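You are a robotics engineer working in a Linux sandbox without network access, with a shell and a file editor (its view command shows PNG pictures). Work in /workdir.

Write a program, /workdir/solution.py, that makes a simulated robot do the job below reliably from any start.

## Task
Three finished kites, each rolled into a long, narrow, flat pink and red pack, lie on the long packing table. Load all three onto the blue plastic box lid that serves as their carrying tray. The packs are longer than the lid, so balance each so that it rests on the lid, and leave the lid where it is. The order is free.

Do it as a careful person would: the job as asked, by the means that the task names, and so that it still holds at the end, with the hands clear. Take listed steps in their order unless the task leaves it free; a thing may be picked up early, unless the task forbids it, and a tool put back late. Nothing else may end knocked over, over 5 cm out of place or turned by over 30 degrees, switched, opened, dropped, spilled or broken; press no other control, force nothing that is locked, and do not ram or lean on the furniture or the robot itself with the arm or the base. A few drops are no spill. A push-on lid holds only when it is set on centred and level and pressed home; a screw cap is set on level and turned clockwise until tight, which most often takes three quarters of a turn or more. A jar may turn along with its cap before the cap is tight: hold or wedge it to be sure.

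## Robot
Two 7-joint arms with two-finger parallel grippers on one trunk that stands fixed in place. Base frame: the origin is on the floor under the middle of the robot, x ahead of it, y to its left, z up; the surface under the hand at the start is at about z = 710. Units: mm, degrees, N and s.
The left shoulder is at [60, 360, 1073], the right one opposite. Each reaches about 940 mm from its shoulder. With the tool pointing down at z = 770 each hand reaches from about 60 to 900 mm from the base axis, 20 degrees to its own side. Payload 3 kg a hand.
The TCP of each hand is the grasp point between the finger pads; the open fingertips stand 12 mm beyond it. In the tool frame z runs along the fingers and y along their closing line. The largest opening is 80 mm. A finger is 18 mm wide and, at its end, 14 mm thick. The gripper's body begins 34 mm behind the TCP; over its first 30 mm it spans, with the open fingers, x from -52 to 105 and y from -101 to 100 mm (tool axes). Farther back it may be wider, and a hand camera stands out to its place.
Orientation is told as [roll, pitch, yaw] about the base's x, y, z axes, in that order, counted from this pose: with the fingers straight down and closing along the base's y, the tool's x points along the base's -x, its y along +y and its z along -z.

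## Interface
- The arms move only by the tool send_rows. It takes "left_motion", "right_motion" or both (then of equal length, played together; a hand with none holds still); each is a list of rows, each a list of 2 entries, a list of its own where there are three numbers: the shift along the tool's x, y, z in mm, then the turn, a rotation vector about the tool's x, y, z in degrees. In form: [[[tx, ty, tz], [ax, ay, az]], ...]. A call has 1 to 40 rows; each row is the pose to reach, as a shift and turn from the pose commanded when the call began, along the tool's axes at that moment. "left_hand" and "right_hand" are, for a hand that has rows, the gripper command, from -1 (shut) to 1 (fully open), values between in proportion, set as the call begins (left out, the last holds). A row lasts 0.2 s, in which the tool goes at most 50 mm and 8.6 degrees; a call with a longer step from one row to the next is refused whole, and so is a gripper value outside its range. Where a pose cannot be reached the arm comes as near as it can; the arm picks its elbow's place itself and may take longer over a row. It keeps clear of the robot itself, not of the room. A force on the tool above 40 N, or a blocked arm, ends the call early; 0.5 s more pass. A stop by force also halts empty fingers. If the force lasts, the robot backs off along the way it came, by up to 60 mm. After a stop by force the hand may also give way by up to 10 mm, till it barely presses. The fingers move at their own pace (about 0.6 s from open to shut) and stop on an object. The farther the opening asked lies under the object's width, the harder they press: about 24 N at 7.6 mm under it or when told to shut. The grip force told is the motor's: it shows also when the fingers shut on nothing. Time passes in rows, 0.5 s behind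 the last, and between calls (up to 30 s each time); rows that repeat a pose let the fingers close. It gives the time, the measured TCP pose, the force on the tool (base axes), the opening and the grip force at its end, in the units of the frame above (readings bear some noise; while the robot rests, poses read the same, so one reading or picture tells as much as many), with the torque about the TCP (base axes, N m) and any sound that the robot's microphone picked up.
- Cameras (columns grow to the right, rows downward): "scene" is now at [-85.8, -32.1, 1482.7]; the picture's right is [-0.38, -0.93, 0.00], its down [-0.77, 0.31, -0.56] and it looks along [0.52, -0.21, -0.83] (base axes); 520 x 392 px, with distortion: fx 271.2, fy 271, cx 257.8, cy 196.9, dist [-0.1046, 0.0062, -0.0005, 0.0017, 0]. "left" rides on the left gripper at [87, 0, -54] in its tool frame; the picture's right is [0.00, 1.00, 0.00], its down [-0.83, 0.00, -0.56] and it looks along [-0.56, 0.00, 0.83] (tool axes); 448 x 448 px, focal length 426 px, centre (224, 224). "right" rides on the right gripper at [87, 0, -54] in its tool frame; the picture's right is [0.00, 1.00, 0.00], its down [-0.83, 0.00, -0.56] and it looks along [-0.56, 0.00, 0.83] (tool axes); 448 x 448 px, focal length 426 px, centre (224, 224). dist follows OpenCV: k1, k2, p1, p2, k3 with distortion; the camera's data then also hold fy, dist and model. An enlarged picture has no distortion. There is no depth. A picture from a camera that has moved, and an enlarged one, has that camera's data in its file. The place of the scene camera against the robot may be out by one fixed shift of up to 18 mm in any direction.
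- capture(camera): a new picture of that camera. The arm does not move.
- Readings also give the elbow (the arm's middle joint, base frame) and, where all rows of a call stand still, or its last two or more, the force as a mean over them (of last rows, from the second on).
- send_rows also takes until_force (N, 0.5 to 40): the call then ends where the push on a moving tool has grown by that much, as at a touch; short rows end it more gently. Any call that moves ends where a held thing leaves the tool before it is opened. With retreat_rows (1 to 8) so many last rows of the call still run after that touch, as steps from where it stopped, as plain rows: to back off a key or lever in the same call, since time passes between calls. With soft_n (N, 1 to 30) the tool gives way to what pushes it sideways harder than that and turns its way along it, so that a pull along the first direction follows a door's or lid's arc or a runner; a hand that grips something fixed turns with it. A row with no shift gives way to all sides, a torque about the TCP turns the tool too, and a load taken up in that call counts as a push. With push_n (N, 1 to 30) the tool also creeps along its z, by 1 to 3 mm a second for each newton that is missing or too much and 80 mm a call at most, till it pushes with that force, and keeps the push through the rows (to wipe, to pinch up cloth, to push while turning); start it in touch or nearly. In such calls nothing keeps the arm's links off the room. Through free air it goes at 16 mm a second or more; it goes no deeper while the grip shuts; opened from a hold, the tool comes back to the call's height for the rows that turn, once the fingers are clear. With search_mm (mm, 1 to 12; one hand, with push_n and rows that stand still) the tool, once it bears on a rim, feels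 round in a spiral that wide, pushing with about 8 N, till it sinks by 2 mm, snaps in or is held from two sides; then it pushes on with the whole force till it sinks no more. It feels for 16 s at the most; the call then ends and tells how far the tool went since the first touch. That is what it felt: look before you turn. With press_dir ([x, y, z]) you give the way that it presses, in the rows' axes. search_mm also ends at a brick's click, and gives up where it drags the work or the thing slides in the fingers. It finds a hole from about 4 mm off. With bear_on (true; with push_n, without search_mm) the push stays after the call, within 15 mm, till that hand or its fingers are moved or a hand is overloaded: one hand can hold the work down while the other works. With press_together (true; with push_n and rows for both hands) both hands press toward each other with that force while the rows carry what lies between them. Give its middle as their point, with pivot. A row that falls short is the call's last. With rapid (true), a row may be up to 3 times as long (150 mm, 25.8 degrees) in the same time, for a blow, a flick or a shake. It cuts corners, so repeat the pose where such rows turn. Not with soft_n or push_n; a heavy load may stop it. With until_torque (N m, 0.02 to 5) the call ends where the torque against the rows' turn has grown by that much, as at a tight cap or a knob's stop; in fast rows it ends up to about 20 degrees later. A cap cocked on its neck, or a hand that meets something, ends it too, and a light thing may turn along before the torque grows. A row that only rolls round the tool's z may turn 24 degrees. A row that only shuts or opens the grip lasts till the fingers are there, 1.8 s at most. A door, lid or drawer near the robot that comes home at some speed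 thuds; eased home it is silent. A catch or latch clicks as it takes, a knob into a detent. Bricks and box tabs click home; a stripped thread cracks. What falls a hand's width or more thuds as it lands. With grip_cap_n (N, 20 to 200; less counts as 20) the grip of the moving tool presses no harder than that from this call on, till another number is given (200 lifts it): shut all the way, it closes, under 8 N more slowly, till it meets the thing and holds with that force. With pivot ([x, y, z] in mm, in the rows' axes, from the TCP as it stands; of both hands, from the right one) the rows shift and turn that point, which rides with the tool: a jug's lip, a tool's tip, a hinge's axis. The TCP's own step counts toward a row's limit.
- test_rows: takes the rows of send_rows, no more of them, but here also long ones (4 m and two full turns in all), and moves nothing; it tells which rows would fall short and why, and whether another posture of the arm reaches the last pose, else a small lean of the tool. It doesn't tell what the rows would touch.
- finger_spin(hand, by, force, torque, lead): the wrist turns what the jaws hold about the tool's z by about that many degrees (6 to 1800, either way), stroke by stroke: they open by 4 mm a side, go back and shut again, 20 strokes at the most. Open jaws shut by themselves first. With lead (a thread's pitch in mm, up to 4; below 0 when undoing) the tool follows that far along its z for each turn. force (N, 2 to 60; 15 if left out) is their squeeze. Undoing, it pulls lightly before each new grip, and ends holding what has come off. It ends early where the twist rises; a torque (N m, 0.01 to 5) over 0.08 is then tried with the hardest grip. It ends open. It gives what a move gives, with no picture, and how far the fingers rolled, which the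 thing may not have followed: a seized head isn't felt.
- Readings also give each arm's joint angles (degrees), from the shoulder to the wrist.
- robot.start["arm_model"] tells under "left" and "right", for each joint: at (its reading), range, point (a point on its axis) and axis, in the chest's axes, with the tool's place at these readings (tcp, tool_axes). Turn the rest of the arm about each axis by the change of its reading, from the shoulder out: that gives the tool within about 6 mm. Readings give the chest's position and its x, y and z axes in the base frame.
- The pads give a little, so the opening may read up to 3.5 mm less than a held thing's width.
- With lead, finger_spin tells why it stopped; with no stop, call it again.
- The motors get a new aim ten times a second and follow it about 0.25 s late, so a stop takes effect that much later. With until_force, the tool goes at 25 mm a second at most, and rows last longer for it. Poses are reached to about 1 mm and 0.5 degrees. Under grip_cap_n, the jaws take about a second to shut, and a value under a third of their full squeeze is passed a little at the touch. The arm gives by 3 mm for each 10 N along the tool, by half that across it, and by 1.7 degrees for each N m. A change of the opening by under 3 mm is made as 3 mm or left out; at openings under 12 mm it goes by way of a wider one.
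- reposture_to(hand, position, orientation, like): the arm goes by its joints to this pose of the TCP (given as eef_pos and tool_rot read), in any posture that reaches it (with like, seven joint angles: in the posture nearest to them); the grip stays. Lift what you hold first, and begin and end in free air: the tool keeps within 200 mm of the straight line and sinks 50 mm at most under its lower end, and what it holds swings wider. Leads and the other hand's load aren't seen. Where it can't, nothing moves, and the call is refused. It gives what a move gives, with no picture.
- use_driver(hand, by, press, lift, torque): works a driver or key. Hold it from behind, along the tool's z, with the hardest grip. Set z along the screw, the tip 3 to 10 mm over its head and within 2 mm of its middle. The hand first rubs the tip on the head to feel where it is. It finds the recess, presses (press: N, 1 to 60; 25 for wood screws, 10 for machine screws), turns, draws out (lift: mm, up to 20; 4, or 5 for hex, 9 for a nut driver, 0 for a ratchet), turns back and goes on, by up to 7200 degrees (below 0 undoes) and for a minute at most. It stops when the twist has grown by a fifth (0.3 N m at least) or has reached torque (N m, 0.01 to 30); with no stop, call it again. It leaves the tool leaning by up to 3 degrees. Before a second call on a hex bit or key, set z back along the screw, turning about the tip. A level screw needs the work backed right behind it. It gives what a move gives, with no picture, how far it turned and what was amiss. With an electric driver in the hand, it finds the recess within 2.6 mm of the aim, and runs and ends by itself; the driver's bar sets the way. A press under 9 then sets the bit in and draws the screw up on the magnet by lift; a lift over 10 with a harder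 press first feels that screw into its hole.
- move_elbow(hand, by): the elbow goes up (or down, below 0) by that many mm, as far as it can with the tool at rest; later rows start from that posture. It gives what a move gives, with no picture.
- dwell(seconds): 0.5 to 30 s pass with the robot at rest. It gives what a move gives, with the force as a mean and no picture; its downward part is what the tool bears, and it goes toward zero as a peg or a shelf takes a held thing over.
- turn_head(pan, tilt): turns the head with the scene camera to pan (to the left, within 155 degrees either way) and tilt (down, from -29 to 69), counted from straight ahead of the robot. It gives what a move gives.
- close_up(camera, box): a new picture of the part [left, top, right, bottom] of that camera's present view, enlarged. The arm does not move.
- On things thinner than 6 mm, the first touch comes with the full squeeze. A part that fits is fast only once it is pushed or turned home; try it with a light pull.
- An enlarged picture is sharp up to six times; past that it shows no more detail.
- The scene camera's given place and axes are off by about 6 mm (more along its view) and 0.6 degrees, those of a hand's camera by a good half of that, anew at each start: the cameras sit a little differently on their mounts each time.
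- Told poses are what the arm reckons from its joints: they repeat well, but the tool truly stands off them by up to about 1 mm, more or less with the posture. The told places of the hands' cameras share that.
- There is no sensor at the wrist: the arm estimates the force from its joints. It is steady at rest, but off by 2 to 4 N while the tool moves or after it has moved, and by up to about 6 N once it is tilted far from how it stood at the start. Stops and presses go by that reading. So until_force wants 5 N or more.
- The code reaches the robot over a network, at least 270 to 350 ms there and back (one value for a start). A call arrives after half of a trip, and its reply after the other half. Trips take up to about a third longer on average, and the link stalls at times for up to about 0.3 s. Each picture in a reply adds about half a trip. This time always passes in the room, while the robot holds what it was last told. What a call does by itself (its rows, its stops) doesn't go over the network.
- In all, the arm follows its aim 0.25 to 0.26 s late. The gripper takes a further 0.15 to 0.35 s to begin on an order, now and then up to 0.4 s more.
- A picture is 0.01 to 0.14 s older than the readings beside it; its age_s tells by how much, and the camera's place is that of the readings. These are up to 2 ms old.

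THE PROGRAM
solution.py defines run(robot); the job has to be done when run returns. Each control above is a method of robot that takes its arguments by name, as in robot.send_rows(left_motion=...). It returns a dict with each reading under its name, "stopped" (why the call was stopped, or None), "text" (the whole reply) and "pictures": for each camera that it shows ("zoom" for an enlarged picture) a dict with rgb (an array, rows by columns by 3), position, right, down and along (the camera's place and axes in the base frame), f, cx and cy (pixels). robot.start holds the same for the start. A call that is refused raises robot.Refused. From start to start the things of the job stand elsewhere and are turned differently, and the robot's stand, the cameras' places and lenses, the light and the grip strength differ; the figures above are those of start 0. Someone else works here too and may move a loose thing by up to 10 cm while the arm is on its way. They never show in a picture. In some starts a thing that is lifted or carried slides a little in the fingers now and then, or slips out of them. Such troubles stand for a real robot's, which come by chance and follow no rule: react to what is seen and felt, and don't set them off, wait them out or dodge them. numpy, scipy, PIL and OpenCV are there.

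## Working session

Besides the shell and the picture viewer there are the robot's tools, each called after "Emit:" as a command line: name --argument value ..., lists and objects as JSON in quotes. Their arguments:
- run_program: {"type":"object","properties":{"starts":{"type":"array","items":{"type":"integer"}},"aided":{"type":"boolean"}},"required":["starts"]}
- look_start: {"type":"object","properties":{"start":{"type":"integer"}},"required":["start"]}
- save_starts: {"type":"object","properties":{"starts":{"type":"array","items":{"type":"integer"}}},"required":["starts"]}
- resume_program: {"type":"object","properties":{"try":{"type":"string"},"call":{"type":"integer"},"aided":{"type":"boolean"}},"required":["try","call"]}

Start 0 reads:
time_s: 0.0
left_eef_pos: [617.4, 226.6, 979.5]
left_tool_rot: [0.0, 0.0, 0.0]
left_ft_force: [0.0, 0.0, 0.0]
left_moment: [0.0, 0.0, 0.0]
left_gripper_width: 80.0
left_finger_force: 0.2
left_joint angles: [8.6, 10.3, 5.0, 119.6, -1.2, 50.2, 14.3]
left_elbow: [195.0, 331.9, 1369.0]
right_eef_pos: [601.7, -262.8, 943.9]
right_tool_rot: [0.0, 0.0, 0.1]
right_ft_force: [0.0, 0.0, 0.0]
right_moment: [0.0, 0.0, 0.0]
right_gripper_width: 80.0
right_finger_force: 0.0
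right_joint angles: [5.2, 10.0, 5.0, 126.0, -1.3, 44.0, 11.0]
right_elbow: [195.0, -340.0, 1369.9]
chest position: [0.1, -0.1, 1072.9]
chest axes: [[1.0, 0.0004, 0.0], [-0.0004, 1.0, 0.0], [0.0, 0.0, 1.0]]
head pan, tilt: [-22.3, 55.9]
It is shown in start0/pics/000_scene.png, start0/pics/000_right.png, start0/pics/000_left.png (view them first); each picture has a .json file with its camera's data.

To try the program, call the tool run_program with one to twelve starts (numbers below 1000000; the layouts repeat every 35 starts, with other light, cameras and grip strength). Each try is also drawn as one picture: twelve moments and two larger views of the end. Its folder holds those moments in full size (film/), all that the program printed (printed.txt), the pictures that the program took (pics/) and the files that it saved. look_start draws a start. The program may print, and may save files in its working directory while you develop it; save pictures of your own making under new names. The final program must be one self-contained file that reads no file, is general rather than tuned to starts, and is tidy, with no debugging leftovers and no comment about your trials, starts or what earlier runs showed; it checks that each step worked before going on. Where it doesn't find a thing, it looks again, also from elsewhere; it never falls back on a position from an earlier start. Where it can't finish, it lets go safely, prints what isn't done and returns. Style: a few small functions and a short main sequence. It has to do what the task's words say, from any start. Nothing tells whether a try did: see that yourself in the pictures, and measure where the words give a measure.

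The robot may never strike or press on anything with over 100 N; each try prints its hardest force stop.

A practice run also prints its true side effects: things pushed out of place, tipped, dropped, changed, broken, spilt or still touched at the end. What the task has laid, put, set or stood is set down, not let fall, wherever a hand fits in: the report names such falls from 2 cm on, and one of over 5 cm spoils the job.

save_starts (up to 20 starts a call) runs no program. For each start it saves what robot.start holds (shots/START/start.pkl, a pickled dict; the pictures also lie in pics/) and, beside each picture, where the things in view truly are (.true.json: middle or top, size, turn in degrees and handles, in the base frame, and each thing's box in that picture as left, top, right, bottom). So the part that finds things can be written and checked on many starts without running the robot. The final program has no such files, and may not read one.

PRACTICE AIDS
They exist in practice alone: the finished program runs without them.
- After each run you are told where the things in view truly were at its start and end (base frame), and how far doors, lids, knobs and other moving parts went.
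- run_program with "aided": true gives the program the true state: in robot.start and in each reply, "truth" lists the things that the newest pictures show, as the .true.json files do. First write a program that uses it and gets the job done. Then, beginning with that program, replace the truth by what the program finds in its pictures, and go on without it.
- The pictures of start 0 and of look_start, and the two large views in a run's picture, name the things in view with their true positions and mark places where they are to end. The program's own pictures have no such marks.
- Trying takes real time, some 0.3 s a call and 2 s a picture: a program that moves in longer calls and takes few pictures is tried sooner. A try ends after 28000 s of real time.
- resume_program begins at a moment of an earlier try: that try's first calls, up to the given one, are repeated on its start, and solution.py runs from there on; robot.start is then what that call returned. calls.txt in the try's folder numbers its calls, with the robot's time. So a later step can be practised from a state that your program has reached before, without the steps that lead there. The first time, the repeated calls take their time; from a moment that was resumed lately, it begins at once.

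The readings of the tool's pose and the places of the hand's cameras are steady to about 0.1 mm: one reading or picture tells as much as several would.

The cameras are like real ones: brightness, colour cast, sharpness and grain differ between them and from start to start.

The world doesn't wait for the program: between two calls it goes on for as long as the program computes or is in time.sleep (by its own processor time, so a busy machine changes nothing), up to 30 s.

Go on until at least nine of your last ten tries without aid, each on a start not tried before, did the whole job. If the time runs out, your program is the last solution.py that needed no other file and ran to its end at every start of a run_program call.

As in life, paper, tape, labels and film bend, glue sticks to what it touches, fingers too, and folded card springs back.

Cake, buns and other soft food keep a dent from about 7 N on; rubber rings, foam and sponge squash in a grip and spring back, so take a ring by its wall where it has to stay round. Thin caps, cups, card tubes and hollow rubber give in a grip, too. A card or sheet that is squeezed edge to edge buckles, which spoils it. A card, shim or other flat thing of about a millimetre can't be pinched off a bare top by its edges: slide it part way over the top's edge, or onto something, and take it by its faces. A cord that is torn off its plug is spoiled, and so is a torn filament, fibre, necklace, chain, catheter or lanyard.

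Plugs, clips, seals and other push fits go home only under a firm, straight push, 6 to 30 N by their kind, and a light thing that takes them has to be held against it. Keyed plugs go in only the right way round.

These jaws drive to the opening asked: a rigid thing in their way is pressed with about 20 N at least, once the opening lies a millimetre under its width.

```bash
cd /workdir; ls -laR . | head -50; cat start0/pics/*.json; nproc; python3 -V
```

```text
.:
total 16
drwxr-xr-x  4 agent agent 4096 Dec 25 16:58 .
drwxr-xr-x 22 root  root  4096 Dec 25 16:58 ..
drwxr-xr-x  2 agent agent 4096 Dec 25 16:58 pics
drwxr-xr-x  3 agent agent 4096 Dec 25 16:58 start0

./pics:
total 8
drwxr-xr-x 2 agent agent 4096 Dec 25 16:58 .
drwxr-xr-x 4 agent agent 4096 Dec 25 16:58 ..

./start0:
total 12
drwxr-xr-x 3 agent agent 4096 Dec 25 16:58 .
drwxr-xr-x 4 agent agent 4096 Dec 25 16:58 ..
drwxr-xr-x 2 agent agent 4096 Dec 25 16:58 pics

./start0/pics:
total 800
drwxr-xr-x 2 agent agent   4096 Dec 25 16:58 .
drwxr-xr-x 3 agent agent   4096 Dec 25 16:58 ..
-rw-r--r-- 1 agent agent    192 Jan  1  1970 000_left.json
-rw-r--r-- 1 agent agent 282720 Jan  1  1970 000_left.png
-rw-r--r-- 1 agent agent    194 Jan  1  1970 000_right.json
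-rw-r--r-- 1 agent agent 188575 Jan  1  1970 000_right.png
-rw-r--r-- 1 agent agent    276 Jan  1  1970 000_scene.json
-rw-r--r-- 1 agent agent 317902 Jan  1  1970 000_scene.png
{"position": [530.5, 226.4, 1032.8], "right": [-0.0021, 1.0, -0.0008], "down": [0.827, 0.0022, 0.5622], "along": [0.5622, 0.0005, -0.827], "f": 426.5, "cx": 224.0, "cy": 224.0, "age_s": 0.096}{"position": [515.8, -262.9, 997.5], "right": [-0.0025, 1.0, -0.0011], "down": [0.8268, 0.0027, 0.5625], "along": [0.5625, 0.0005, -0.8268], "f": 426.5, "cx": 224.0, "cy": 224.0, "age_s": 0.098}{"position": [-85.8, -32.1, 1482.7], "right": [-0.3786, -0.9256, 0.0], "down": [-0.7665, 0.3135, -0.5605], "along": [0.5188, -0.2122, -0.8282], "f": 271.2, "cx": 257.8, "cy": 196.9, "fy": 271.0, "dist": [-0.1046, 0.0062, -0.0005, 0.0017, 0], "model": "radial", "age_s": 0.117}2
Python 3.13.15
```

View /workdir/start0/pics/000_scene.png

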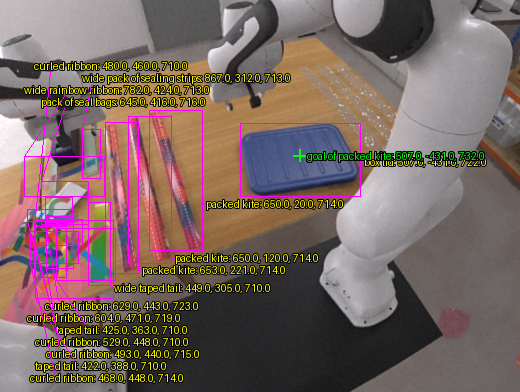

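View /workdir/start0/pics/000_right.png

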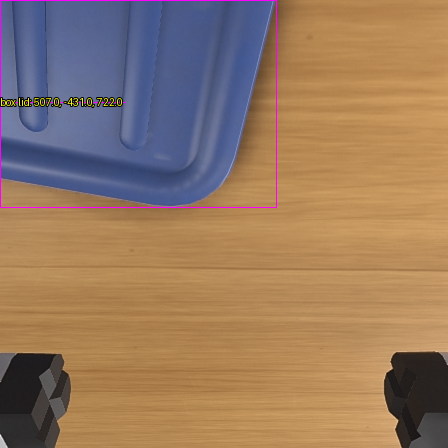

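View /workdir/start0/pics/000_left.png

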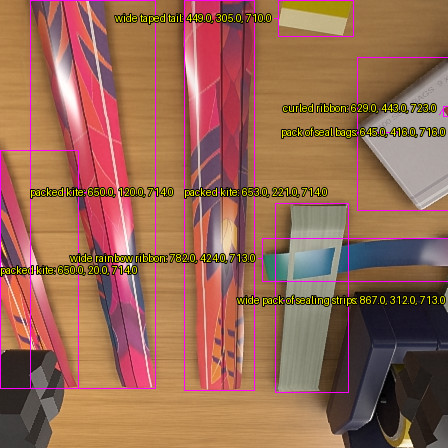

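Emit:
save_starts --starts '[0,1,2,3,4,5,6,7,8,9,10,11,12,13,14,15,16,17,18,19]'

```text
shots/0: start.pkl, pics/000_scene.true.json, pics/000_right.true.json, pics/000_left.true.json
shots/1: start.pkl, pics/000_scene.true.json, pics/000_right.true.json, pics/000_left.true.json
shots/2: start.pkl, pics/000_scene.true.json, pics/000_right.true.json, pics/000_left.true.json
shots/3: start.pkl, pics/000_scene.true.json, pics/000_right.true.json, pics/000_left.true.json
shots/4: start.pkl, pics/000_scene.true.json, pics/000_right.true.json, pics/000_left.true.json
shots/5: start.pkl, pics/000_scene.true.json, pics/000_right.true.json, pics/000_left.true.json
shots/6: start.pkl, pics/000_scene.true.json, pics/000_right.true.json, pics/000_left.true.json
shots/7: start.pkl, pics/000_scene.true.json, pics/000_right.true.json, pics/000_left.true.json
shots/8: start.pkl, pics/000_scene.true.json, pics/000_right.true.json, pics/000_left.true.json
shots/9: start.pkl, pics/000_scene.true.json, pics/000_right.true.json, pics/000_left.true.json
shots/10: start.pkl, pics/000_scene.true.json, pics/000_right.true.json, pics/000_left.true.json
shots/11: start.pkl, pics/000_scene.true.json, pics/000_right.true.json, pics/000_left.true.json
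shots/12: start.pkl, pics/000_scene.true.json, pics/000_right.true.json, pics/000_left.true.json
shots/13: start.pkl, pics/000_scene.true.json, pics/000_right.true.json, pics/000_left.true.json
shots/14: start.pkl, pics/000_scene.true.json, pics/000_right.true.json, pics/000_left.true.json
shots/15: start.pkl, pics/000_scene.true.json, pics/000_right.true.json, pics/000_left.true.json
shots/16: start.pkl, pics/000_scene.true.json, pics/000_right.true.json, pics/000_left.true.json
shots/17: start.pkl, pics/000_scene.true.json, pics/000_right.true.json, pics/000_left.true.json
shots/18: start.pkl, pics/000_scene.true.json, pics/000_right.true.json, pics/000_left.true.json
shots/19: start.pkl, pics/000_scene.true.json, pics/000_right.true.json, pics/000_left.true.json
```

Emit:
look_start --start 1

```text
time_s: 0.0
left_eef_pos: [504.1, 234.6, 957.5]
left_tool_rot: [0.0, -0.1, 0.0]
left_ft_force: [0.0, 0.0, 0.0]
left_moment: [0.0, 0.0, 0.0]
left_gripper_width: 80.0
left_finger_force: 0.1
left_joint angles: [9.1, -4.9, 6.7, 142.9, 0.8, 41.9, 15.2]
left_elbow: [112.0, 341.9, 1394.9]
right_eef_pos: [620.3, -247.2, 923.4]
right_tool_rot: [0.0, 0.0, 0.0]
right_ft_force: [0.0, 0.0, 0.0]
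right_moment: [0.0, 0.0, 0.0]
right_gripper_width: 80.0
right_finger_force: 0.0
right_joint angles: [6.7, 15.2, 4.8, 122.1, -1.8, 42.7, 12.6]
right_elbow: [220.0, -333.9, 1355.8]
chest position: [0.2, 0.1, 1073.0]
chest axes: [[1.0, 0.0004, 0.0], [-0.0004, 1.0, 0.0], [0.0, 0.0, 1.0]]
head pan, tilt: [1.5, 50.6]
pictures: runs/002_start1/pics/000_scene.png, runs/002_start1/pics/000_right.png, runs/002_start1/pics/000_left.png
```

Emit:
save_starts --starts '[20,21,22,23,24,25,26,27,28,29,30,31,32,33,34]'

```text
shots/20: start.pkl, pics/000_scene.true.json, pics/000_right.true.json, pics/000_left.true.json
shots/21: start.pkl, pics/000_scene.true.json, pics/000_right.true.json, pics/000_left.true.json
shots/22: start.pkl, pics/000_scene.true.json, pics/000_right.true.json, pics/000_left.true.json
shots/23: start.pkl, pics/000_scene.true.json, pics/000_right.true.json, pics/000_left.true.json
shots/24: start.pkl, pics/000_scene.true.json, pics/000_right.true.json, pics/000_left.true.json
shots/25: start.pkl, pics/000_scene.true.json, pics/000_right.true.json, pics/000_left.true.json
shots/26: start.pkl, pics/000_scene.true.json, pics/000_right.true.json, pics/000_left.true.json
shots/27: start.pkl, pics/000_scene.true.json, pics/000_right.true.json, pics/000_left.true.json
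shots/28: start.pkl, pics/000_scene.true.json, pics/000_right.true.json, pics/000_left.true.json
shots/29: start.pkl, pics/000_scene.true.json, pics/000_right.true.json, pics/000_left.true.json
shots/30: start.pkl, pics/000_scene.true.json, pics/000_right.true.json, pics/000_left.true.json
shots/31: start.pkl, pics/000_scene.true.json, pics/000_right.true.json, pics/000_left.true.json
shots/32: start.pkl, pics/000_scene.true.json, pics/000_right.true.json, pics/000_left.true.json
shots/33: start.pkl, pics/000_scene.true.json, pics/000_right.true.json, pics/000_left.true.json
shots/34: start.pkl, pics/000_scene.true.json, pics/000_right.true.json, pics/000_left.true.json
```

```bash
cd /workdir; ls shots/0 shots/0/pics; cat shots/0/pics/000_scene.true.json; echo; python3 -c "
import pickle
d=pickle.load(open('shots/0/start.pkl','rb'))
for k,v in d.items():
    if k=='pictures':
        for c,p in v.items(): print(c,{a:(b if a!='rgb' else b.shape) for a,b in p.items()})
    else: print(k,repr(v))
"
```

```text
shots/0:
pics
start.pkl

shots/0/pics:
000_left.json
000_left.png
000_left.true.json
000_right.json
000_right.png
000_right.true.json
000_scene.json
000_scene.png
000_scene.true.json
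{"time_s": 0.0, "things": [{"name": "packed kite", "centre": [650.0, 20.0, 714.0], "size": [48.0, 690.0, 8.0], "yaw": 90.0, "tilt": 0, "foot_top_z": [710.0, 718.0], "box": [149, 110, 202, 250]}, {"name": "box lid", "centre": [507.0, -431.0, 722.0], "size": [400.0, 290.0, 24.0], "yaw": 78.0, "tilt": 0, "foot_top_z": [710.0, 733.0], "box": [240, 123, 360, 196]}, {"name": "packed kite", "centre": [650.0, 120.0, 714.0], "size": [48.0, 690.0, 8.0], "yaw": 90.0, "tilt": 0, "foot_top_z": [710.0, 718.0], "box": [128, 116, 171, 263]}, {"name": "packed kite", "centre": [653.0, 221.0, 714.0], "size": [48.0, 690.0, 8.0], "yaw": 90.0, "tilt": 0, "foot_top_z": [710.0, 718.0], "box": [105, 122, 138, 273]}, {"name": "pack of seal bags", "centre": [645.0, 416.0, 716.0], "size": [150.0, 100.0, 12.0], "yaw": 133.0, "tilt": 0, "foot_top_z": [710.0, 722.0], "box": [41, 181, 88, 224]}, {"name": "wide taped tail", "centre": [449.0, 305.0, 710.0], "corners": [[305.0, 302.0, 710.0], [587.0, 262.0, 710.0], [593.0, 308.0, 710.0], [311.0, 348.0, 710.0]], "top_z": 711.0, "own_corners": [[587.0, 262.0, 710.0], [593.0, 308.0, 710.0], [311.0, 348.0, 710.0], [305.0, 302.0, 710.0]], "lies_open": 1.0, "box": [88, 202, 110, 285]}, {"name": "curled ribbon", "centre": [629.0, 443.0, 723.0], "corners": [[576.0, 468.0, 721.0], [642.0, 387.0, 722.0], [665.0, 423.0, 723.0], [587.0, 486.0, 721.0]], "top_z": 726.0, "own_corners": [[651.0, 397.0, 722.0], [660.0, 457.0, 726.0], [587.0, 486.0, 721.0], [626.0, 401.0, 724.0]], "lies_open": 1.0, "box": [45, 197, 72, 222]}, {"name": "curled ribbon", "centre": [604.0, 471.0, 719.0], "corners": [[552.0, 379.0, 710.0], [572.0, 375.0, 710.0], [672.0, 550.0, 713.0], [656.0, 563.0, 710.0]], "top_z": 727.0, "own_corners": [[572.0, 375.0, 710.0], [672.0, 550.0, 713.0], [585.0, 476.0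, 722.0], [552.0, 379.0, 710.0]], "lies_open": 1.0, "box": [27, 209, 77, 221]}, {"name": "taped tail", "centre": [425.0, 363.0, 710.0], "corners": [[304.0, 286.0, 710.0], [317.0, 269.0, 710.0], [545.0, 440.0, 710.0], [533.0, 457.0, 710.0]], "top_z": 711.0, "own_corners": [[545.0, 440.0, 710.0], [533.0, 457.0, 710.0], [304.0, 286.0, 710.0], [317.0, 269.0, 710.0]], "lies_open": 1.0, "box": [56, 228, 115, 280]}, {"name": "curled ribbon", "centre": [529.0, 448.0, 710.0], "corners": [[454.0, 371.0, 710.0], [473.0, 361.0, 710.0], [613.0, 515.0, 710.0], [598.0, 529.0, 710.0]], "top_z": 710.0, "own_corners": [[473.0, 361.0, 710.0], [598.0, 529.0, 710.0], [495.0, 437.0, 710.0], [454.0, 371.0, 710.0]], "lies_open": 1.0, "box": [35, 219, 82, 245]}, {"name": "curled ribbon", "centre": [493.0, 440.0, 715.0], "corners": [[387.0, 416.0, 713.0], [391.0, 395.0, 710.0], [587.0, 452.0, 732.0], [575.0, 477.0, 722.0]], "top_z": 732.0, "own_corners": [[587.0, 452.0, 732.0], [559.0, 484.0, 716.0], [387.0, 416.0, 713.0], [391.0, 395.0, 710.0]], "lies_open": 1.0, "box": [46, 216, 73, 268]}, {"name": "taped tail", "centre": [422.0, 388.0, 710.0], "corners": [[336.0, 502.0, 710.0], [491.0, 262.0, 710.0], [509.0, 273.0, 710.0], [354.0, 513.0, 710.0]], "top_z": 711.0, "own_corners": [[509.0, 273.0, 710.0], [354.0, 513.0, 710.0], [336.0, 502.0, 710.0], [491.0, 262.0, 710.0]], "lies_open": 1.0, "box": [35, 220, 113, 298]}, {"name": "wide rainbow ribbon", "centre": [782.0, 424.0, 713.0], "corners": [[748.0, 583.0, 710.0], [788.0, 261.0, 711.0], [820.0, 269.0, 712.0], [781.0, 586.0, 710.0]], "top_z": 718.0, "own_corners": [[820.0, 269.0, 712.0], [781.0, 586.0, 710.0], [748.0, 583.0, 710.0], [783.0, 283.0, 716.0]], "lies_open": 1.0, "box": [24, 156, 104, 196]}, {"name": "wide pack of sealing strips", "centre":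 [867.0, 312.0, 713.0], "corners": [[734.0, 332.0, 711.0], [736.0, 286.0, 711.0], [1000.0, 293.0, 711.0], [999.0, 339.0, 711.0]], "top_z": 716.0, "own_corners": [[1000.0, 293.0, 711.0], [999.0, 339.0, 711.0], [734.0, 332.0, 711.0], [736.0, 286.0, 711.0]], "lies_open": 1.0, "box": [82, 129, 100, 178]}, {"name": "curled ribbon", "centre": [468.0, 448.0, 714.0], "corners": [[454.0, 526.0, 711.0], [464.0, 385.0, 715.0], [506.0, 375.0, 712.0], [472.0, 537.0, 713.0]], "top_z": 724.0, "own_corners": [[506.0, 375.0, 712.0], [483.0, 514.0, 724.0], [454.0, 526.0, 711.0], [442.0, 407.0, 711.0]], "lies_open": 1.0, "box": [30, 231, 78, 263]}, {"name": "curled ribbon", "centre": [480.0, 460.0, 710.0], "corners": [[369.0, 444.0, 710.0], [366.0, 423.0, 710.0], [586.0, 516.0, 711.0], [572.0, 532.0, 710.0]], "top_z": 711.0, "own_corners": [[485.0, 435.0, 710.0], [572.0, 532.0, 710.0], [369.0, 444.0, 710.0], [366.0, 423.0, 710.0]], "lies_open": 1.0, "box": [34, 226, 66, 277]}]}
stopped None
text 'time_s: 0.0\nleft_eef_pos: [617.4, 226.6, 979.5]\nleft_tool_rot: [0.0, 0.0, 0.0]\nleft_ft_force: [0.0, 0.0, 0.0]\nleft_moment: [0.0, 0.0, 0.0]\nleft_gripper_width: 80.0\nleft_finger_force: 0.2\nleft_joint angles: [8.6, 10.3, 5.0, 119.6, -1.2, 50.2, 14.3]\nleft_elbow: [195.0, 331.9, 1369.0]\nright_eef_pos: [601.7, -262.8, 943.9]\nright_tool_rot: [0.0, 0.0, 0.1]\nright_ft_force: [0.0, 0.0, 0.0]\nright_moment: [0.0, 0.0, 0.0]\nright_gripper_width: 80.0\nright_finger_force: 0.0\nright_joint angles: [5.2, 10.0, 5.0, 126.0, -1.3, 44.0, 11.0]\nright_elbow: [195.0, -340.0, 1369.9]\nchest position: [0.1, -0.1, 1072.9]\nchest axes: [[1.0, 0.0004, 0.0], [-0.0004, 1.0, 0.0], [0.0, 0.0, 1.0]]\nhead pan, tilt: [-22.3, 55.9]'
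time_s 0.0
left_eef_pos [617.4, 226.6, 979.5]
left_tool_rot [0.0, 0.0, 0.0]
left_ft_force [0.0, 0.0, 0.0]
left_moment [0.0, 0.0, 0.0]
left_gripper_width 80.0
left_finger_force 0.2
left_joint angles [8.6, 10.3, 5.0, 119.6, -1.2, 50.2, 14.3]
left_elbow [195.0, 331.9, 1369.0]
right_eef_pos [601.7, -262.8, 943.9]
right_tool_rot [0.0, 0.0, 0.1]
right_ft_force [0.0, 0.0, 0.0]
right_moment [0.0, 0.0, 0.0]
right_gripper_width 80.0
right_finger_force 0.0
right_joint angles [5.2, 10.0, 5.0, 126.0, -1.3, 44.0, 11.0]
right_elbow [195.0, -340.0, 1369.9]
chest position [0.1, -0.1, 1072.9]
chest axes [[1.0, 0.0004, 0.0], [-0.0004, 1.0, 0.0], [0.0, 0.0, 1.0]]
head pan, tilt [-22.3, 55.9]
scene {'position': array([ -85.8,  -32.1, 1482.7]), 'right': array([-0.3786, -0.9256,  0.    ]), 'down': array([-0.7665,  0.3135, -0.5605]), 'along': array([ 0.5188, -0.2122, -0.8282]), 'f': 271.2, 'cx': 257.8, 'cy': 196.9, 'fy': 271.0, 'dist': array([-0.1046,  0.0062, -0.0005,  0.0017,  0.    ]), 'model': 'radial', 'age_s': 0.117, 'rgb': (392, 520, 3)}
right {'position': array([ 515.8, -262.9,  997.5]), 'right': array([-0.0025,  1.    , -0.0011]), 'down': array([0.8268, 0.0027, 0.5625]), 'along': array([ 5.625e-01,  5.000e-04, -8.268e-01]), 'f': 426.5, 'cx': 224.0, 'cy': 224.0, 'age_s': 0.098, 'rgb': (448, 448, 3)}
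left {'position': array([ 530.5,  226.4, 1032.8]), 'right': array([-2.1e-03,  1.0e+00, -8.0e-04]), 'down': array([0.827 , 0.0022, 0.5622]), 'along': array([ 5.622e-01,  5.000e-04, -8.270e-01]), 'f': 426.5, 'cx': 224.0, 'cy': 224.0, 'age_s': 0.096, 'rgb': (448, 448, 3)}
arm_model {'left': {'at': [8.65, 10.35, 5.0, 119.56, -1.21, 50.16, 14.35], 'range': [[-164.0, 164.0], [-99.0, 99.0], [-164.0, 164.0], [6.0, 174.0], [-164.0, 164.0], [-33.0, 179.0], [-209.0, 119.0]], 'point': [[60.0, 360.0, 0.0], [60.0, 360.0, 0.0], [116.1, 351.5, 310.9], [195.0, 332.2, 296.1], [532.2, 247.9, 113.3], [532.2, 247.9, 113.3], [617.5, 226.2, 6.3]], 'axis': [[0.0, 0.0, -1.0], [0.1503, 0.9886, 0.0], [-0.1776, 0.027, -0.9837], [0.2345, 0.972, -0.0156], [-0.7438, 0.1897, 0.6409], [0.2476, 0.9689, 0.0005], [0.0002, -0.0006, 1.0]], 'slides': [False, False, False, False, False, False, False], 'tcp': [617.4, 226.2, -93.7], 'tool_axes': [[-1.0, -0.0002, 0.0002], [-0.0002, 1.0, 0.0006], [-0.0002, 0.0006, -1.0]]}, 'right': {'at': [5.23, 10.04, 4.97, 126.01, -1.26, 44.0, 10.99], 'range': [[-164.0, 164.0], [-99.0, 99.0], [-164.0, 164.0], [6.0, 174.0], [-164.0, 164.0], [-33.0, 179.0], [-209.0, 119.0]], 'point': [[60.0, -360.0, 0.0], [60.0, -360.0, 0.0], [114.8, -355.0, 311.2], [194.8, -340.5, 296.8], [515.2, -279.9, 77.9], [515.2, -279.9, 77.9], [601.6, -263.1, -29.1]], 'axis': [[0.0, 0.0, 1.0], [-0.0912, 0.9958, 0.0], [0.1736, 0.0159, 0.9847], [-0.1758, 0.9843, 0.0151], [0.6818, 0.1328, -0.7194], [-0.1913, 0.9815, -0.0001], [0.0, -0.0001, -1.0]], 'slides': [False, False, False, False, False, False, False], 'tcp': [601.6, -263.1, -129.1], 'tool_axes': [[-1.0, -0.0006, 0.0], [-0.0006, 1.0, -0.0001], [0.0, -0.0001, -1.0]]}}
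```

```bash
cd /workdir; cat > summ.py <<'E'
import pickle,json,numpy as np
from PIL import Image
ims=[]
for s in range(35):
    d=pickle.load(open(f'shots/{s}/start.pkl','rb'))
    t=json.load(open(f'shots/{s}/pics/000_scene.true.json'))['things']
    print(s,'L',d['left_eef_pos'],'R',d['right_eef_pos'],d['head pan, tilt'],d['pictures']['scene']['position'], d['chest position'])
    for o in t:
        if o['name'] in('packed kite','box lid'): print('    ',o['name'],o['centre'],o['size'],o['yaw'],o['foot_top_z'])
    ims.append(d['pictures']['scene']['rgb'])
for k in range(3):
    W=Image.new('RGB',(520*4,392*3))
    for i,im in enumerate(ims[k*12:k*12+12]): W.paste(Image.fromarray(im),(520*(i%4),392*(i//4)))
    W.save(f'm{k}.png')
E
python3 summ.py
```

```text
0 L [617.4, 226.6, 979.5] R [601.7, -262.8, 943.9] [-22.3, 55.9] [ -85.8  -32.1 1482.7] [0.1, -0.1, 1072.9]
     packed kite [650.0, 20.0, 714.0] [48.0, 690.0, 8.0] 90.0 [710.0, 718.0]
     box lid [507.0, -431.0, 722.0] [400.0, 290.0, 24.0] 78.0 [710.0, 733.0]
     packed kite [650.0, 120.0, 714.0] [48.0, 690.0, 8.0] 90.0 [710.0, 718.0]
     packed kite [653.0, 221.0, 714.0] [48.0, 690.0, 8.0] 90.0 [710.0, 718.0]
1 L [504.1, 234.6, 957.5] R [620.3, -247.2, 923.4] [1.5, 50.6] [ -72.4    2.4 1490.9] [0.2, 0.1, 1073.0]
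     packed kite [849.0, 53.0, 714.0] [48.0, 690.0, 8.0] 89.0 [710.0, 718.0]
     box lid [665.0, -244.0, 722.0] [400.0, 290.0, 24.0] 52.0 [710.0, 733.0]
     packed kite [700.0, 170.0, 714.0] [48.0, 690.0, 8.0] 90.0 [710.0, 718.0]
     packed kite [703.0, 271.0, 714.0] [48.0, 690.0, 8.0] 90.0 [710.0, 718.0]
2 L [504.5, 282.6, 964.8] R [468.8, -218.5, 1010.2] [-19.7, 51.2] [ -78.5  -30.6 1490. ] [0.0, -0.0, 1072.9]
     packed kite [789.0, 20.0, 714.0] [48.0, 690.0, 8.0] 92.0 [710.0, 718.0]
     box lid [830.0, -304.0, 722.0] [400.0, 290.0, 24.0] 33.0 [710.0, 733.0]
     packed kite [695.0, 144.0, 714.0] [48.0, 690.0, 8.0] 90.0 [710.0, 718.0]
     packed kite [703.0, 221.0, 714.0] [48.0, 690.0, 8.0] 90.0 [710.0, 718.0]
3 L [484.8, 213.0, 975.9] R [531.8, -163.8, 924.5] [7.9, 47.9] [ -70.1   13.  1495.2] [0.0, 0.2, 1072.9]
     packed kite [650.0, 20.0, 714.0] [48.0, 690.0, 8.0] 90.0 [710.0, 718.0]
     box lid [887.0, -211.0, 722.0] [400.0, 290.0, 24.0] 174.0 [710.0, 733.0]
     packed kite [650.0, 120.0, 714.0] [48.0, 690.0, 8.0] 90.0 [710.0, 718.0]
     packed kite [653.0, 221.0, 714.0] [48.0, 690.0, 8.0] 90.0 [710.0, 718.0]
4 L [609.0, 318.3, 1011.2] R [591.8, -231.2, 944.4] [-11.1, 51.1] [ -74.8  -17.5 1490. ] [0.1, -0.1, 1073.1]
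     packed kite [650.0, 70.0, 714.0] [48.0, 690.0, 8.0] 90.0 [710.0, 718.0]
     box lid [884.0, -204.0, 722.0] [400.0, 290.0, 24.0] 101.0 [710.0, 733.0]
     packed kite [643.0, 189.0, 714.0] [48.0, 690.0, 8.0] 87.0 [710.0, 718.0]
     packed kite [653.0, 271.0, 714.0] [48.0, 690.0, 8.0] 90.0 [710.0, 718.0]
5 L [468.1, 246.7, 940.7] R [570.9, -191.7, 939.3] [-20.5, 45.9] [ -73.   -34.1 1498.6] [0.2, -0.1, 1073.0]
     packed kite [715.0, 60.0, 714.0] [48.0, 690.0, 8.0] 90.0 [710.0, 718.0]
     box lid [609.0, -259.0, 722.0] [400.0, 290.0, 24.0] 46.0 [710.0, 733.0]
     packed kite [700.0, 170.0, 714.0] [48.0, 690.0, 8.0] 90.0 [710.0, 718.0]
     packed kite [703.0, 271.0, 714.0] [48.0, 690.0, 8.0] 90.0 [710.0, 718.0]
6 L [591.7, 292.0, 927.6] R [550.1, -260.4, 948.8] [-15.2, 55.5] [ -81.9  -22.4 1483.2] [0.0, 0.0, 1073.1]
     packed kite [600.0, 20.0, 714.0] [48.0, 690.0, 8.0] 90.0 [710.0, 718.0]
     box lid [455.0, -415.0, 722.0] [400.0, 290.0, 24.0] -121.0 [710.0, 733.0]
     packed kite [600.0, 120.0, 714.0] [48.0, 690.0, 8.0] 90.0 [710.0, 718.0]
     packed kite [603.0, 221.0, 714.0] [48.0, 690.0, 8.0] 90.0 [710.0, 718.0]
7 L [574.4, 235.2, 958.4] R [560.4, -204.5, 935.3] [2.6, 58.1] [ -82.7    3.7 1479.5] [0.2, -0.1, 1072.9]
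     packed kite [650.0, 20.0, 714.0] [48.0, 690.0, 8.0] 90.0 [710.0, 718.0]
     box lid [745.0, -470.0, 722.0] [400.0, 290.0, 24.0] 154.0 [710.0, 733.0]
     packed kite [664.0, 96.0, 714.0] [48.0, 690.0, 8.0] 93.0 [710.0, 718.0]
     packed kite [653.0, 221.0, 714.0] [48.0, 690.0, 8.0] 90.0 [710.0, 718.0]
8 L [479.8, 211.3, 1005.7] R [542.5, -229.9, 1008.9] [-19.2, 54.2] [ -82.   -28.5 1485.2] [0.1, 0.1, 1073.0]
     packed kite [776.0, -8.0, 714.0] [48.0, 690.0, 8.0] -97.0 [710.0, 718.0]
     box lid [548.0, -422.0, 722.0] [400.0, 290.0, 24.0] 159.0 [710.0, 733.0]
     packed kite [600.0, 120.0, 714.0] [48.0, 690.0, 8.0] 90.0 [710.0, 718.0]
     packed kite [603.0, 221.0, 714.0] [48.0, 690.0, 8.0] 90.0 [710.0, 718.0]
9 L [494.2, 251.5, 915.3] R [592.0, -130.5, 997.2] [-12.6, 53.1] [ -77.8  -19.2 1487. ] [-0.1, 0.1, 1072.9]
     packed kite [597.0, 70.0, 714.0] [48.0, 690.0, 8.0] 87.0 [710.0, 718.0]
     box lid [509.0, -254.0, 722.0] [400.0, 290.0, 24.0] 46.0 [710.0, 733.0]
     packed kite [761.0, 178.0, 714.0] [48.0, 690.0, 8.0] -94.0 [710.0, 718.0]
     packed kite [703.0, 271.0, 714.0] [48.0, 690.0, 8.0] 90.0 [710.0, 718.0]
10 L [498.7, 257.6, 958.2] R [631.4, -124.7, 931.5] [3.8, 49.8] [ -71.6    6.2 1492.1] [-0.1, 0.1, 1073.0]
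     packed kite [826.0, 72.0, 714.0] [48.0, 690.0, 8.0] -92.0 [710.0, 718.0]
     box lid [566.0, -225.0, 722.0] [400.0, 290.0, 24.0] 80.0 [710.0, 733.0]
     packed kite [650.0, 170.0, 714.0] [48.0, 690.0, 8.0] 90.0 [710.0, 718.0]
     packed kite [653.0, 271.0, 714.0] [48.0, 690.0, 8.0] 90.0 [710.0, 718.0]
11 L [559.2, 152.3, 947.0] R [582.8, -236.9, 997.0] [-25.2, 61.7] [ -95.3  -32.3 1474.6] [-0.0, -0.1, 1073.0]
     packed kite [594.0, -41.0, 714.0] [48.0, 690.0, 8.0] 85.0 [710.0, 718.0]
     box lid [585.0, -428.0, 722.0] [400.0, 290.0, 24.0] -47.0 [710.0, 733.0]
     packed kite [593.0, 102.0, 714.0] [48.0, 690.0, 8.0] 92.0 [710.0, 718.0]
     packed kite [653.0, 221.0, 714.0] [48.0, 690.0, 8.0] 90.0 [710.0, 718.0]
12 L [514.5, 287.0, 917.8] R [570.8, -194.3, 998.2] [-19.5, 60.3] [ -90.3  -26.1 1476.5] [0.0, -0.1, 1073.0]
     packed kite [650.0, 20.0, 714.0] [48.0, 690.0, 8.0] 90.0 [710.0, 718.0]
     box lid [525.0, -260.0, 722.0] [400.0, 290.0, 24.0] 174.0 [710.0, 733.0]
     packed kite [708.0, 130.0, 714.0] [48.0, 690.0, 8.0] 85.0 [710.0, 718.0]
     packed kite [653.0, 221.0, 714.0] [48.0, 690.0, 8.0] 90.0 [710.0, 718.0]
13 L [517.9, 203.1, 998.8] R [465.1, -239.6, 942.7] [-18.8, 46.4] [ -72.6  -31.1 1497.7] [0.1, -0.0, 1073.0]
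     packed kite [650.0, -30.0, 714.0] [48.0, 690.0, 8.0] 90.0 [710.0, 718.0]
     box lid [435.0, -292.0, 722.0] [400.0, 290.0, 24.0] 81.0 [710.0, 733.0]
     packed kite [650.0, 70.0, 714.0] [48.0, 690.0, 8.0] 90.0 [710.0, 718.0]
     packed kite [653.0, 171.0, 714.0] [48.0, 690.0, 8.0] 90.0 [710.0, 718.0]
14 L [476.8, 202.9, 929.4] R [630.8, -186.2, 953.4] [7.1, 45.8] [ -67.4   12.  1498.8] [-0.0, 0.1, 1073.0]
     packed kite [700.0, 70.0, 714.0] [48.0, 690.0, 8.0] 90.0 [710.0, 718.0]
     box lid [691.0, -266.0, 722.0] [400.0, 290.0, 24.0] -4.0 [710.0, 733.0]
     packed kite [700.0, 170.0, 714.0] [48.0, 690.0, 8.0] 90.0 [710.0, 718.0]
     packed kite [703.0, 271.0, 714.0] [48.0, 690.0, 8.0] 90.0 [710.0, 718.0]
15 L [632.4, 263.5, 936.7] R [603.9, -203.7, 952.6] [5.0, 50.3] [ -72.4    8.  1491.3] [0.1, 0.1, 1073.0]
     packed kite [702.0, 18.0, 714.0] [48.0, 690.0, 8.0] 92.0 [710.0, 718.0]
     box lid [843.0, -203.0, 722.0] [400.0, 290.0, 24.0] -179.0 [710.0, 733.0]
     packed kite [650.0, 120.0, 714.0] [48.0, 690.0, 8.0] 90.0 [710.0, 718.0]
     packed kite [653.0, 221.0, 714.0] [48.0, 690.0, 8.0] 90.0 [710.0, 718.0]
16 L [581.3, 285.3, 958.0] R [575.5, -224.8, 946.8] [-18.2, 56.4] [ -84.3  -26.2 1482. ] [-0.0, 0.0, 1073.1]
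     packed kite [702.0, 0.0, 714.0] [48.0, 690.0, 8.0] 88.0 [710.0, 718.0]
     box lid [635.0, -314.0, 722.0] [400.0, 290.0, 24.0] -125.0 [710.0, 733.0]
     packed kite [600.0, 120.0, 714.0] [48.0, 690.0, 8.0] 90.0 [710.0, 718.0]
     packed kite [576.0, 200.0, 714.0] [48.0, 690.0, 8.0] -92.0 [710.0, 718.0]
17 L [628.2, 243.8, 995.0] R [545.7, -229.4, 1014.2] [-19.9, 49.0] [ -76.   -31.8 1493.4] [0.0, -0.1, 1072.8]
     packed kite [600.0, 20.0, 714.0] [48.0, 690.0, 8.0] 90.0 [710.0, 718.0]
     box lid [694.0, -297.0, 722.0] [400.0, 290.0, 24.0] 91.0 [710.0, 733.0]
     packed kite [600.0, 120.0, 714.0] [48.0, 690.0, 8.0] 90.0 [710.0, 718.0]
     packed kite [603.0, 221.0, 714.0] [48.0, 690.0, 8.0] 90.0 [710.0, 718.0]
18 L [615.3, 277.0, 983.0] R [535.8, -145.5, 962.1] [-7.5, 47.5] [ -69.5  -12.5 1495.9] [0.0, -0.1, 1073.0]
     packed kite [650.0, 70.0, 714.0] [48.0, 690.0, 8.0] 90.0 [710.0, 718.0]
     box lid [558.0, -301.0, 722.0] [400.0, 290.0, 24.0] 164.0 [710.0, 733.0]
     packed kite [650.0, 170.0, 714.0] [48.0, 690.0, 8.0] 90.0 [710.0, 718.0]
     packed kite [653.0, 271.0, 714.0] [48.0, 690.0, 8.0] 90.0 [710.0, 718.0]
19 L [485.3, 222.4, 950.6] R [552.2, -257.8, 1017.8] [6.2, 51.6] [ -74.1    9.7 1489.3] [0.1, 0.1, 1072.9]
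     packed kite [700.0, 20.0, 714.0] [48.0, 690.0, 8.0] 90.0 [710.0, 718.0]
     box lid [818.0, -432.0, 722.0] [400.0, 290.0, 24.0] 73.0 [710.0, 733.0]
     packed kite [700.0, 120.0, 714.0] [48.0, 690.0, 8.0] 90.0 [710.0, 718.0]
     packed kite [703.0, 221.0, 714.0] [48.0, 690.0, 8.0] 90.0 [710.0, 718.0]
20 L [556.1, 215.9, 913.9] R [578.2, -235.6, 953.9] [-10.7, 55.6] [ -80.5  -15.7 1483.1] [0.1, 0.0, 1073.0]
     packed kite [600.0, 20.0, 714.0] [48.0, 690.0, 8.0] 90.0 [710.0, 718.0]
     box lid [791.0, -364.0, 722.0] [400.0, 290.0, 24.0] 22.0 [710.0, 733.0]
     packed kite [561.0, 127.0, 714.0] [48.0, 690.0, 8.0] 92.0 [710.0, 718.0]
     packed kite [603.0, 221.0, 714.0] [48.0, 690.0, 8.0] 90.0 [710.0, 718.0]
21 L [570.0, 341.0, 914.5] R [603.9, -223.6, 1016.0] [-7.6, 48.8] [ -70.9  -12.4 1493.9] [0.0, 0.0, 1073.1]
     packed kite [600.0, 20.0, 714.0] [48.0, 690.0, 8.0] 90.0 [710.0, 718.0]
     box lid [813.0, -232.0, 722.0] [400.0, 290.0, 24.0] 162.0 [710.0, 733.0]
     packed kite [600.0, 120.0, 714.0] [48.0, 690.0, 8.0] 90.0 [710.0, 718.0]
     packed kite [582.0, 206.0, 714.0] [48.0, 690.0, 8.0] 89.0 [710.0, 718.0]
22 L [609.4, 117.0, 961.9] R [537.3, -329.9, 921.4] [-19.3, 47.9] [ -74.4  -31.5 1495.4] [0.0, 0.0, 1073.2]
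     packed kite [650.0, -30.0, 714.0] [48.0, 690.0, 8.0] 90.0 [710.0, 718.0]
     box lid [737.0, -509.0, 722.0] [400.0, 290.0, 24.0] -159.0 [710.0, 733.0]
     packed kite [650.0, 70.0, 714.0] [48.0, 690.0, 8.0] 90.0 [710.0, 718.0]
     packed kite [829.0, 148.0, 714.0] [48.0, 690.0, 8.0] 90.0 [710.0, 718.0]
23 L [630.2, 186.6, 962.9] R [505.7, -227.1, 927.0] [-19.3, 55.5] [ -83.6  -28.1 1483.3] [-0.0, 0.3, 1073.0]
     packed kite [582.0, -70.0, 714.0] [48.0, 690.0, 8.0] 78.0 [710.0, 718.0]
     box lid [529.0, -383.0, 722.0] [400.0, 290.0, 24.0] -15.0 [710.0, 733.0]
     packed kite [650.0, 120.0, 714.0] [48.0, 690.0, 8.0] 90.0 [710.0, 718.0]
     packed kite [653.0, 221.0, 714.0] [48.0, 690.0, 8.0] 90.0 [710.0, 718.0]
24 L [480.0, 257.6, 919.9] R [600.9, -221.4, 1000.6] [-8.5, 54.9] [ -78.9  -12.7 1484.3] [-0.0, 0.2, 1073.1]
     packed kite [600.0, 20.0, 714.0] [48.0, 690.0, 8.0] 90.0 [710.0, 718.0]
     box lid [534.0, -252.0, 722.0] [400.0, 290.0, 24.0] -145.0 [710.0, 733.0]
     packed kite [600.0, 120.0, 714.0] [48.0, 690.0, 8.0] 90.0 [710.0, 718.0]
     packed kite [603.0, 221.0, 714.0] [48.0, 690.0, 8.0] 90.0 [710.0, 718.0]
25 L [464.7, 229.8, 988.4] R [628.6, -225.8, 937.7] [6.5, 62.1] [ -89.     8.5 1474.2] [-0.1, -0.1, 1072.9]
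     packed kite [597.0, 53.0, 714.0] [48.0, 690.0, 8.0] 92.0 [710.0, 718.0]
     box lid [600.0, -272.0, 722.0] [400.0, 290.0, 24.0] -102.0 [710.0, 733.0]
     packed kite [650.0, 170.0, 714.0] [48.0, 690.0, 8.0] 90.0 [710.0, 718.0]
     packed kite [684.0, 270.0, 714.0] [48.0, 690.0, 8.0] -91.0 [710.0, 718.0]
26 L [634.1, 234.3, 946.9] R [492.3, -148.8, 936.3] [-13.2, 45.3] [ -68.7  -22.4 1499.7] [0.0, -0.0, 1073.0]
     packed kite [650.0, 70.0, 714.0] [48.0, 690.0, 8.0] 90.0 [710.0, 718.0]
     box lid [728.0, -380.0, 722.0] [400.0, 290.0, 24.0] 14.0 [710.0, 733.0]
     packed kite [608.0, 176.0, 714.0] [48.0, 690.0, 8.0] -91.0 [710.0, 718.0]
     packed kite [653.0, 271.0, 714.0] [48.0, 690.0, 8.0] 90.0 [710.0, 718.0]
27 L [559.1, 289.4, 984.0] R [558.9, -266.9, 955.1] [-25.1, 53.8] [ -84.8  -37.1 1485.9] [-0.0, -0.0, 1073.0]
     packed kite [650.0, 20.0, 714.0] [48.0, 690.0, 8.0] 90.0 [710.0, 718.0]
     box lid [504.0, -362.0, 722.0] [400.0, 290.0, 24.0] -176.0 [710.0, 733.0]
     packed kite [650.0, 120.0, 714.0] [48.0, 690.0, 8.0] 90.0 [710.0, 718.0]
     packed kite [678.0, 184.0, 714.0] [48.0, 690.0, 8.0] 90.0 [710.0, 718.0]
28 L [609.5, 170.8, 1013.0] R [481.7, -282.3, 925.3] [-14.6, 51.3] [ -76.2  -22.9 1489.8] [-0.0, 0.1, 1073.1]
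     packed kite [600.0, -46.0, 714.0] [48.0, 690.0, 8.0] -97.0 [710.0, 718.0]
     box lid [681.0, -400.0, 722.0] [400.0, 290.0, 24.0] -158.0 [710.0, 733.0]
     packed kite [650.0, 120.0, 714.0] [48.0, 690.0, 8.0] 90.0 [710.0, 718.0]
     packed kite [653.0, 221.0, 714.0] [48.0, 690.0, 8.0] 90.0 [710.0, 718.0]
29 L [502.4, 266.8, 944.1] R [601.3, -251.2, 993.8] [-6.7, 43.7] [ -65.1  -11.6 1502.5] [0.1, 0.1, 1073.1]
     packed kite [700.0, 20.0, 714.0] [48.0, 690.0, 8.0] 90.0 [710.0, 718.0]
     box lid [584.0, -284.0, 722.0] [400.0, 290.0, 24.0] 149.0 [710.0, 733.0]
     packed kite [764.0, 105.0, 714.0] [48.0, 690.0, 8.0] -86.0 [710.0, 718.0]
     packed kite [703.0, 221.0, 714.0] [48.0, 690.0, 8.0] 90.0 [710.0, 718.0]
30 L [561.8, 229.9, 969.6] R [549.8, -177.7, 988.6] [-11.4, 65.1] [ -94.8  -14.1 1470.3] [-0.3, -0.1, 1073.1]
     packed kite [650.0, 20.0, 714.0] [48.0, 690.0, 8.0] 90.0 [710.0, 718.0]
     box lid [437.0, -284.0, 722.0] [400.0, 290.0, 24.0] -114.0 [710.0, 733.0]
     packed kite [615.0, 115.0, 714.0] [48.0, 690.0, 8.0] -94.0 [710.0, 718.0]
     packed kite [653.0, 221.0, 714.0] [48.0, 690.0, 8.0] 90.0 [710.0, 718.0]
31 L [507.8, 143.5, 988.5] R [478.0, -190.0, 999.4] [-13.4, 45.6] [ -69.1  -22.7 1499.2] [-0.1, 0.0, 1073.2]
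     packed kite [688.0, -42.0, 714.0] [48.0, 690.0, 8.0] 91.0 [710.0, 718.0]
     box lid [766.0, -384.0, 722.0] [400.0, 290.0, 24.0] 48.0 [710.0, 733.0]
     packed kite [638.0, 89.0, 714.0] [48.0, 690.0, 8.0] -93.0 [710.0, 718.0]
     packed kite [703.0, 171.0, 714.0] [48.0, 690.0, 8.0] 90.0 [710.0, 718.0]
32 L [613.5, 273.5, 938.6] R [496.1, -237.1, 1018.1] [-17.9, 61.5] [ -91.3  -23.5 1474.9] [0.0, -0.2, 1072.9]
     packed kite [650.0, -30.0, 714.0] [48.0, 690.0, 8.0] 90.0 [710.0, 718.0]
     box lid [532.0, -412.0, 722.0] [400.0, 290.0, 24.0] 67.0 [710.0, 733.0]
     packed kite [650.0, 70.0, 714.0] [48.0, 690.0, 8.0] 90.0 [710.0, 718.0]
     packed kite [653.0, 171.0, 714.0] [48.0, 690.0, 8.0] 90.0 [710.0, 718.0]
33 L [642.0, 159.9, 914.6] R [567.3, -294.3, 929.2] [-19.7, 52.2] [ -79.7  -30.2 1488.4] [-0.1, -0.1, 1072.9]
     packed kite [700.0, -30.0, 714.0] [48.0, 690.0, 8.0] 90.0 [710.0, 718.0]
     box lid [693.0, -503.0, 722.0] [400.0, 290.0, 24.0] 52.0 [710.0, 733.0]
     packed kite [700.0, 70.0, 714.0] [48.0, 690.0, 8.0] 90.0 [710.0, 718.0]
     packed kite [703.0, 171.0, 714.0] [48.0, 690.0, 8.0] 90.0 [710.0, 718.0]
34 L [568.4, 370.5, 999.2] R [664.0, -218.3, 952.4] [-0.7, 51.9] [-7.4000e+01 -1.2000e+00  1.4889e+03] [-0.1, 0.1, 1072.9]
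     packed kite [875.0, 46.0, 714.0] [48.0, 690.0, 8.0] -91.0 [710.0, 718.0]
     box lid [651.0, -237.0, 722.0] [400.0, 290.0, 24.0] 152.0 [710.0, 733.0]
     packed kite [650.0, 170.0, 714.0] [48.0, 690.0, 8.0] 90.0 [710.0, 718.0]
     packed kite [653.0, 271.0, 714.0] [48.0, 690.0, 8.0] 90.0 [710.0, 718.0]
```

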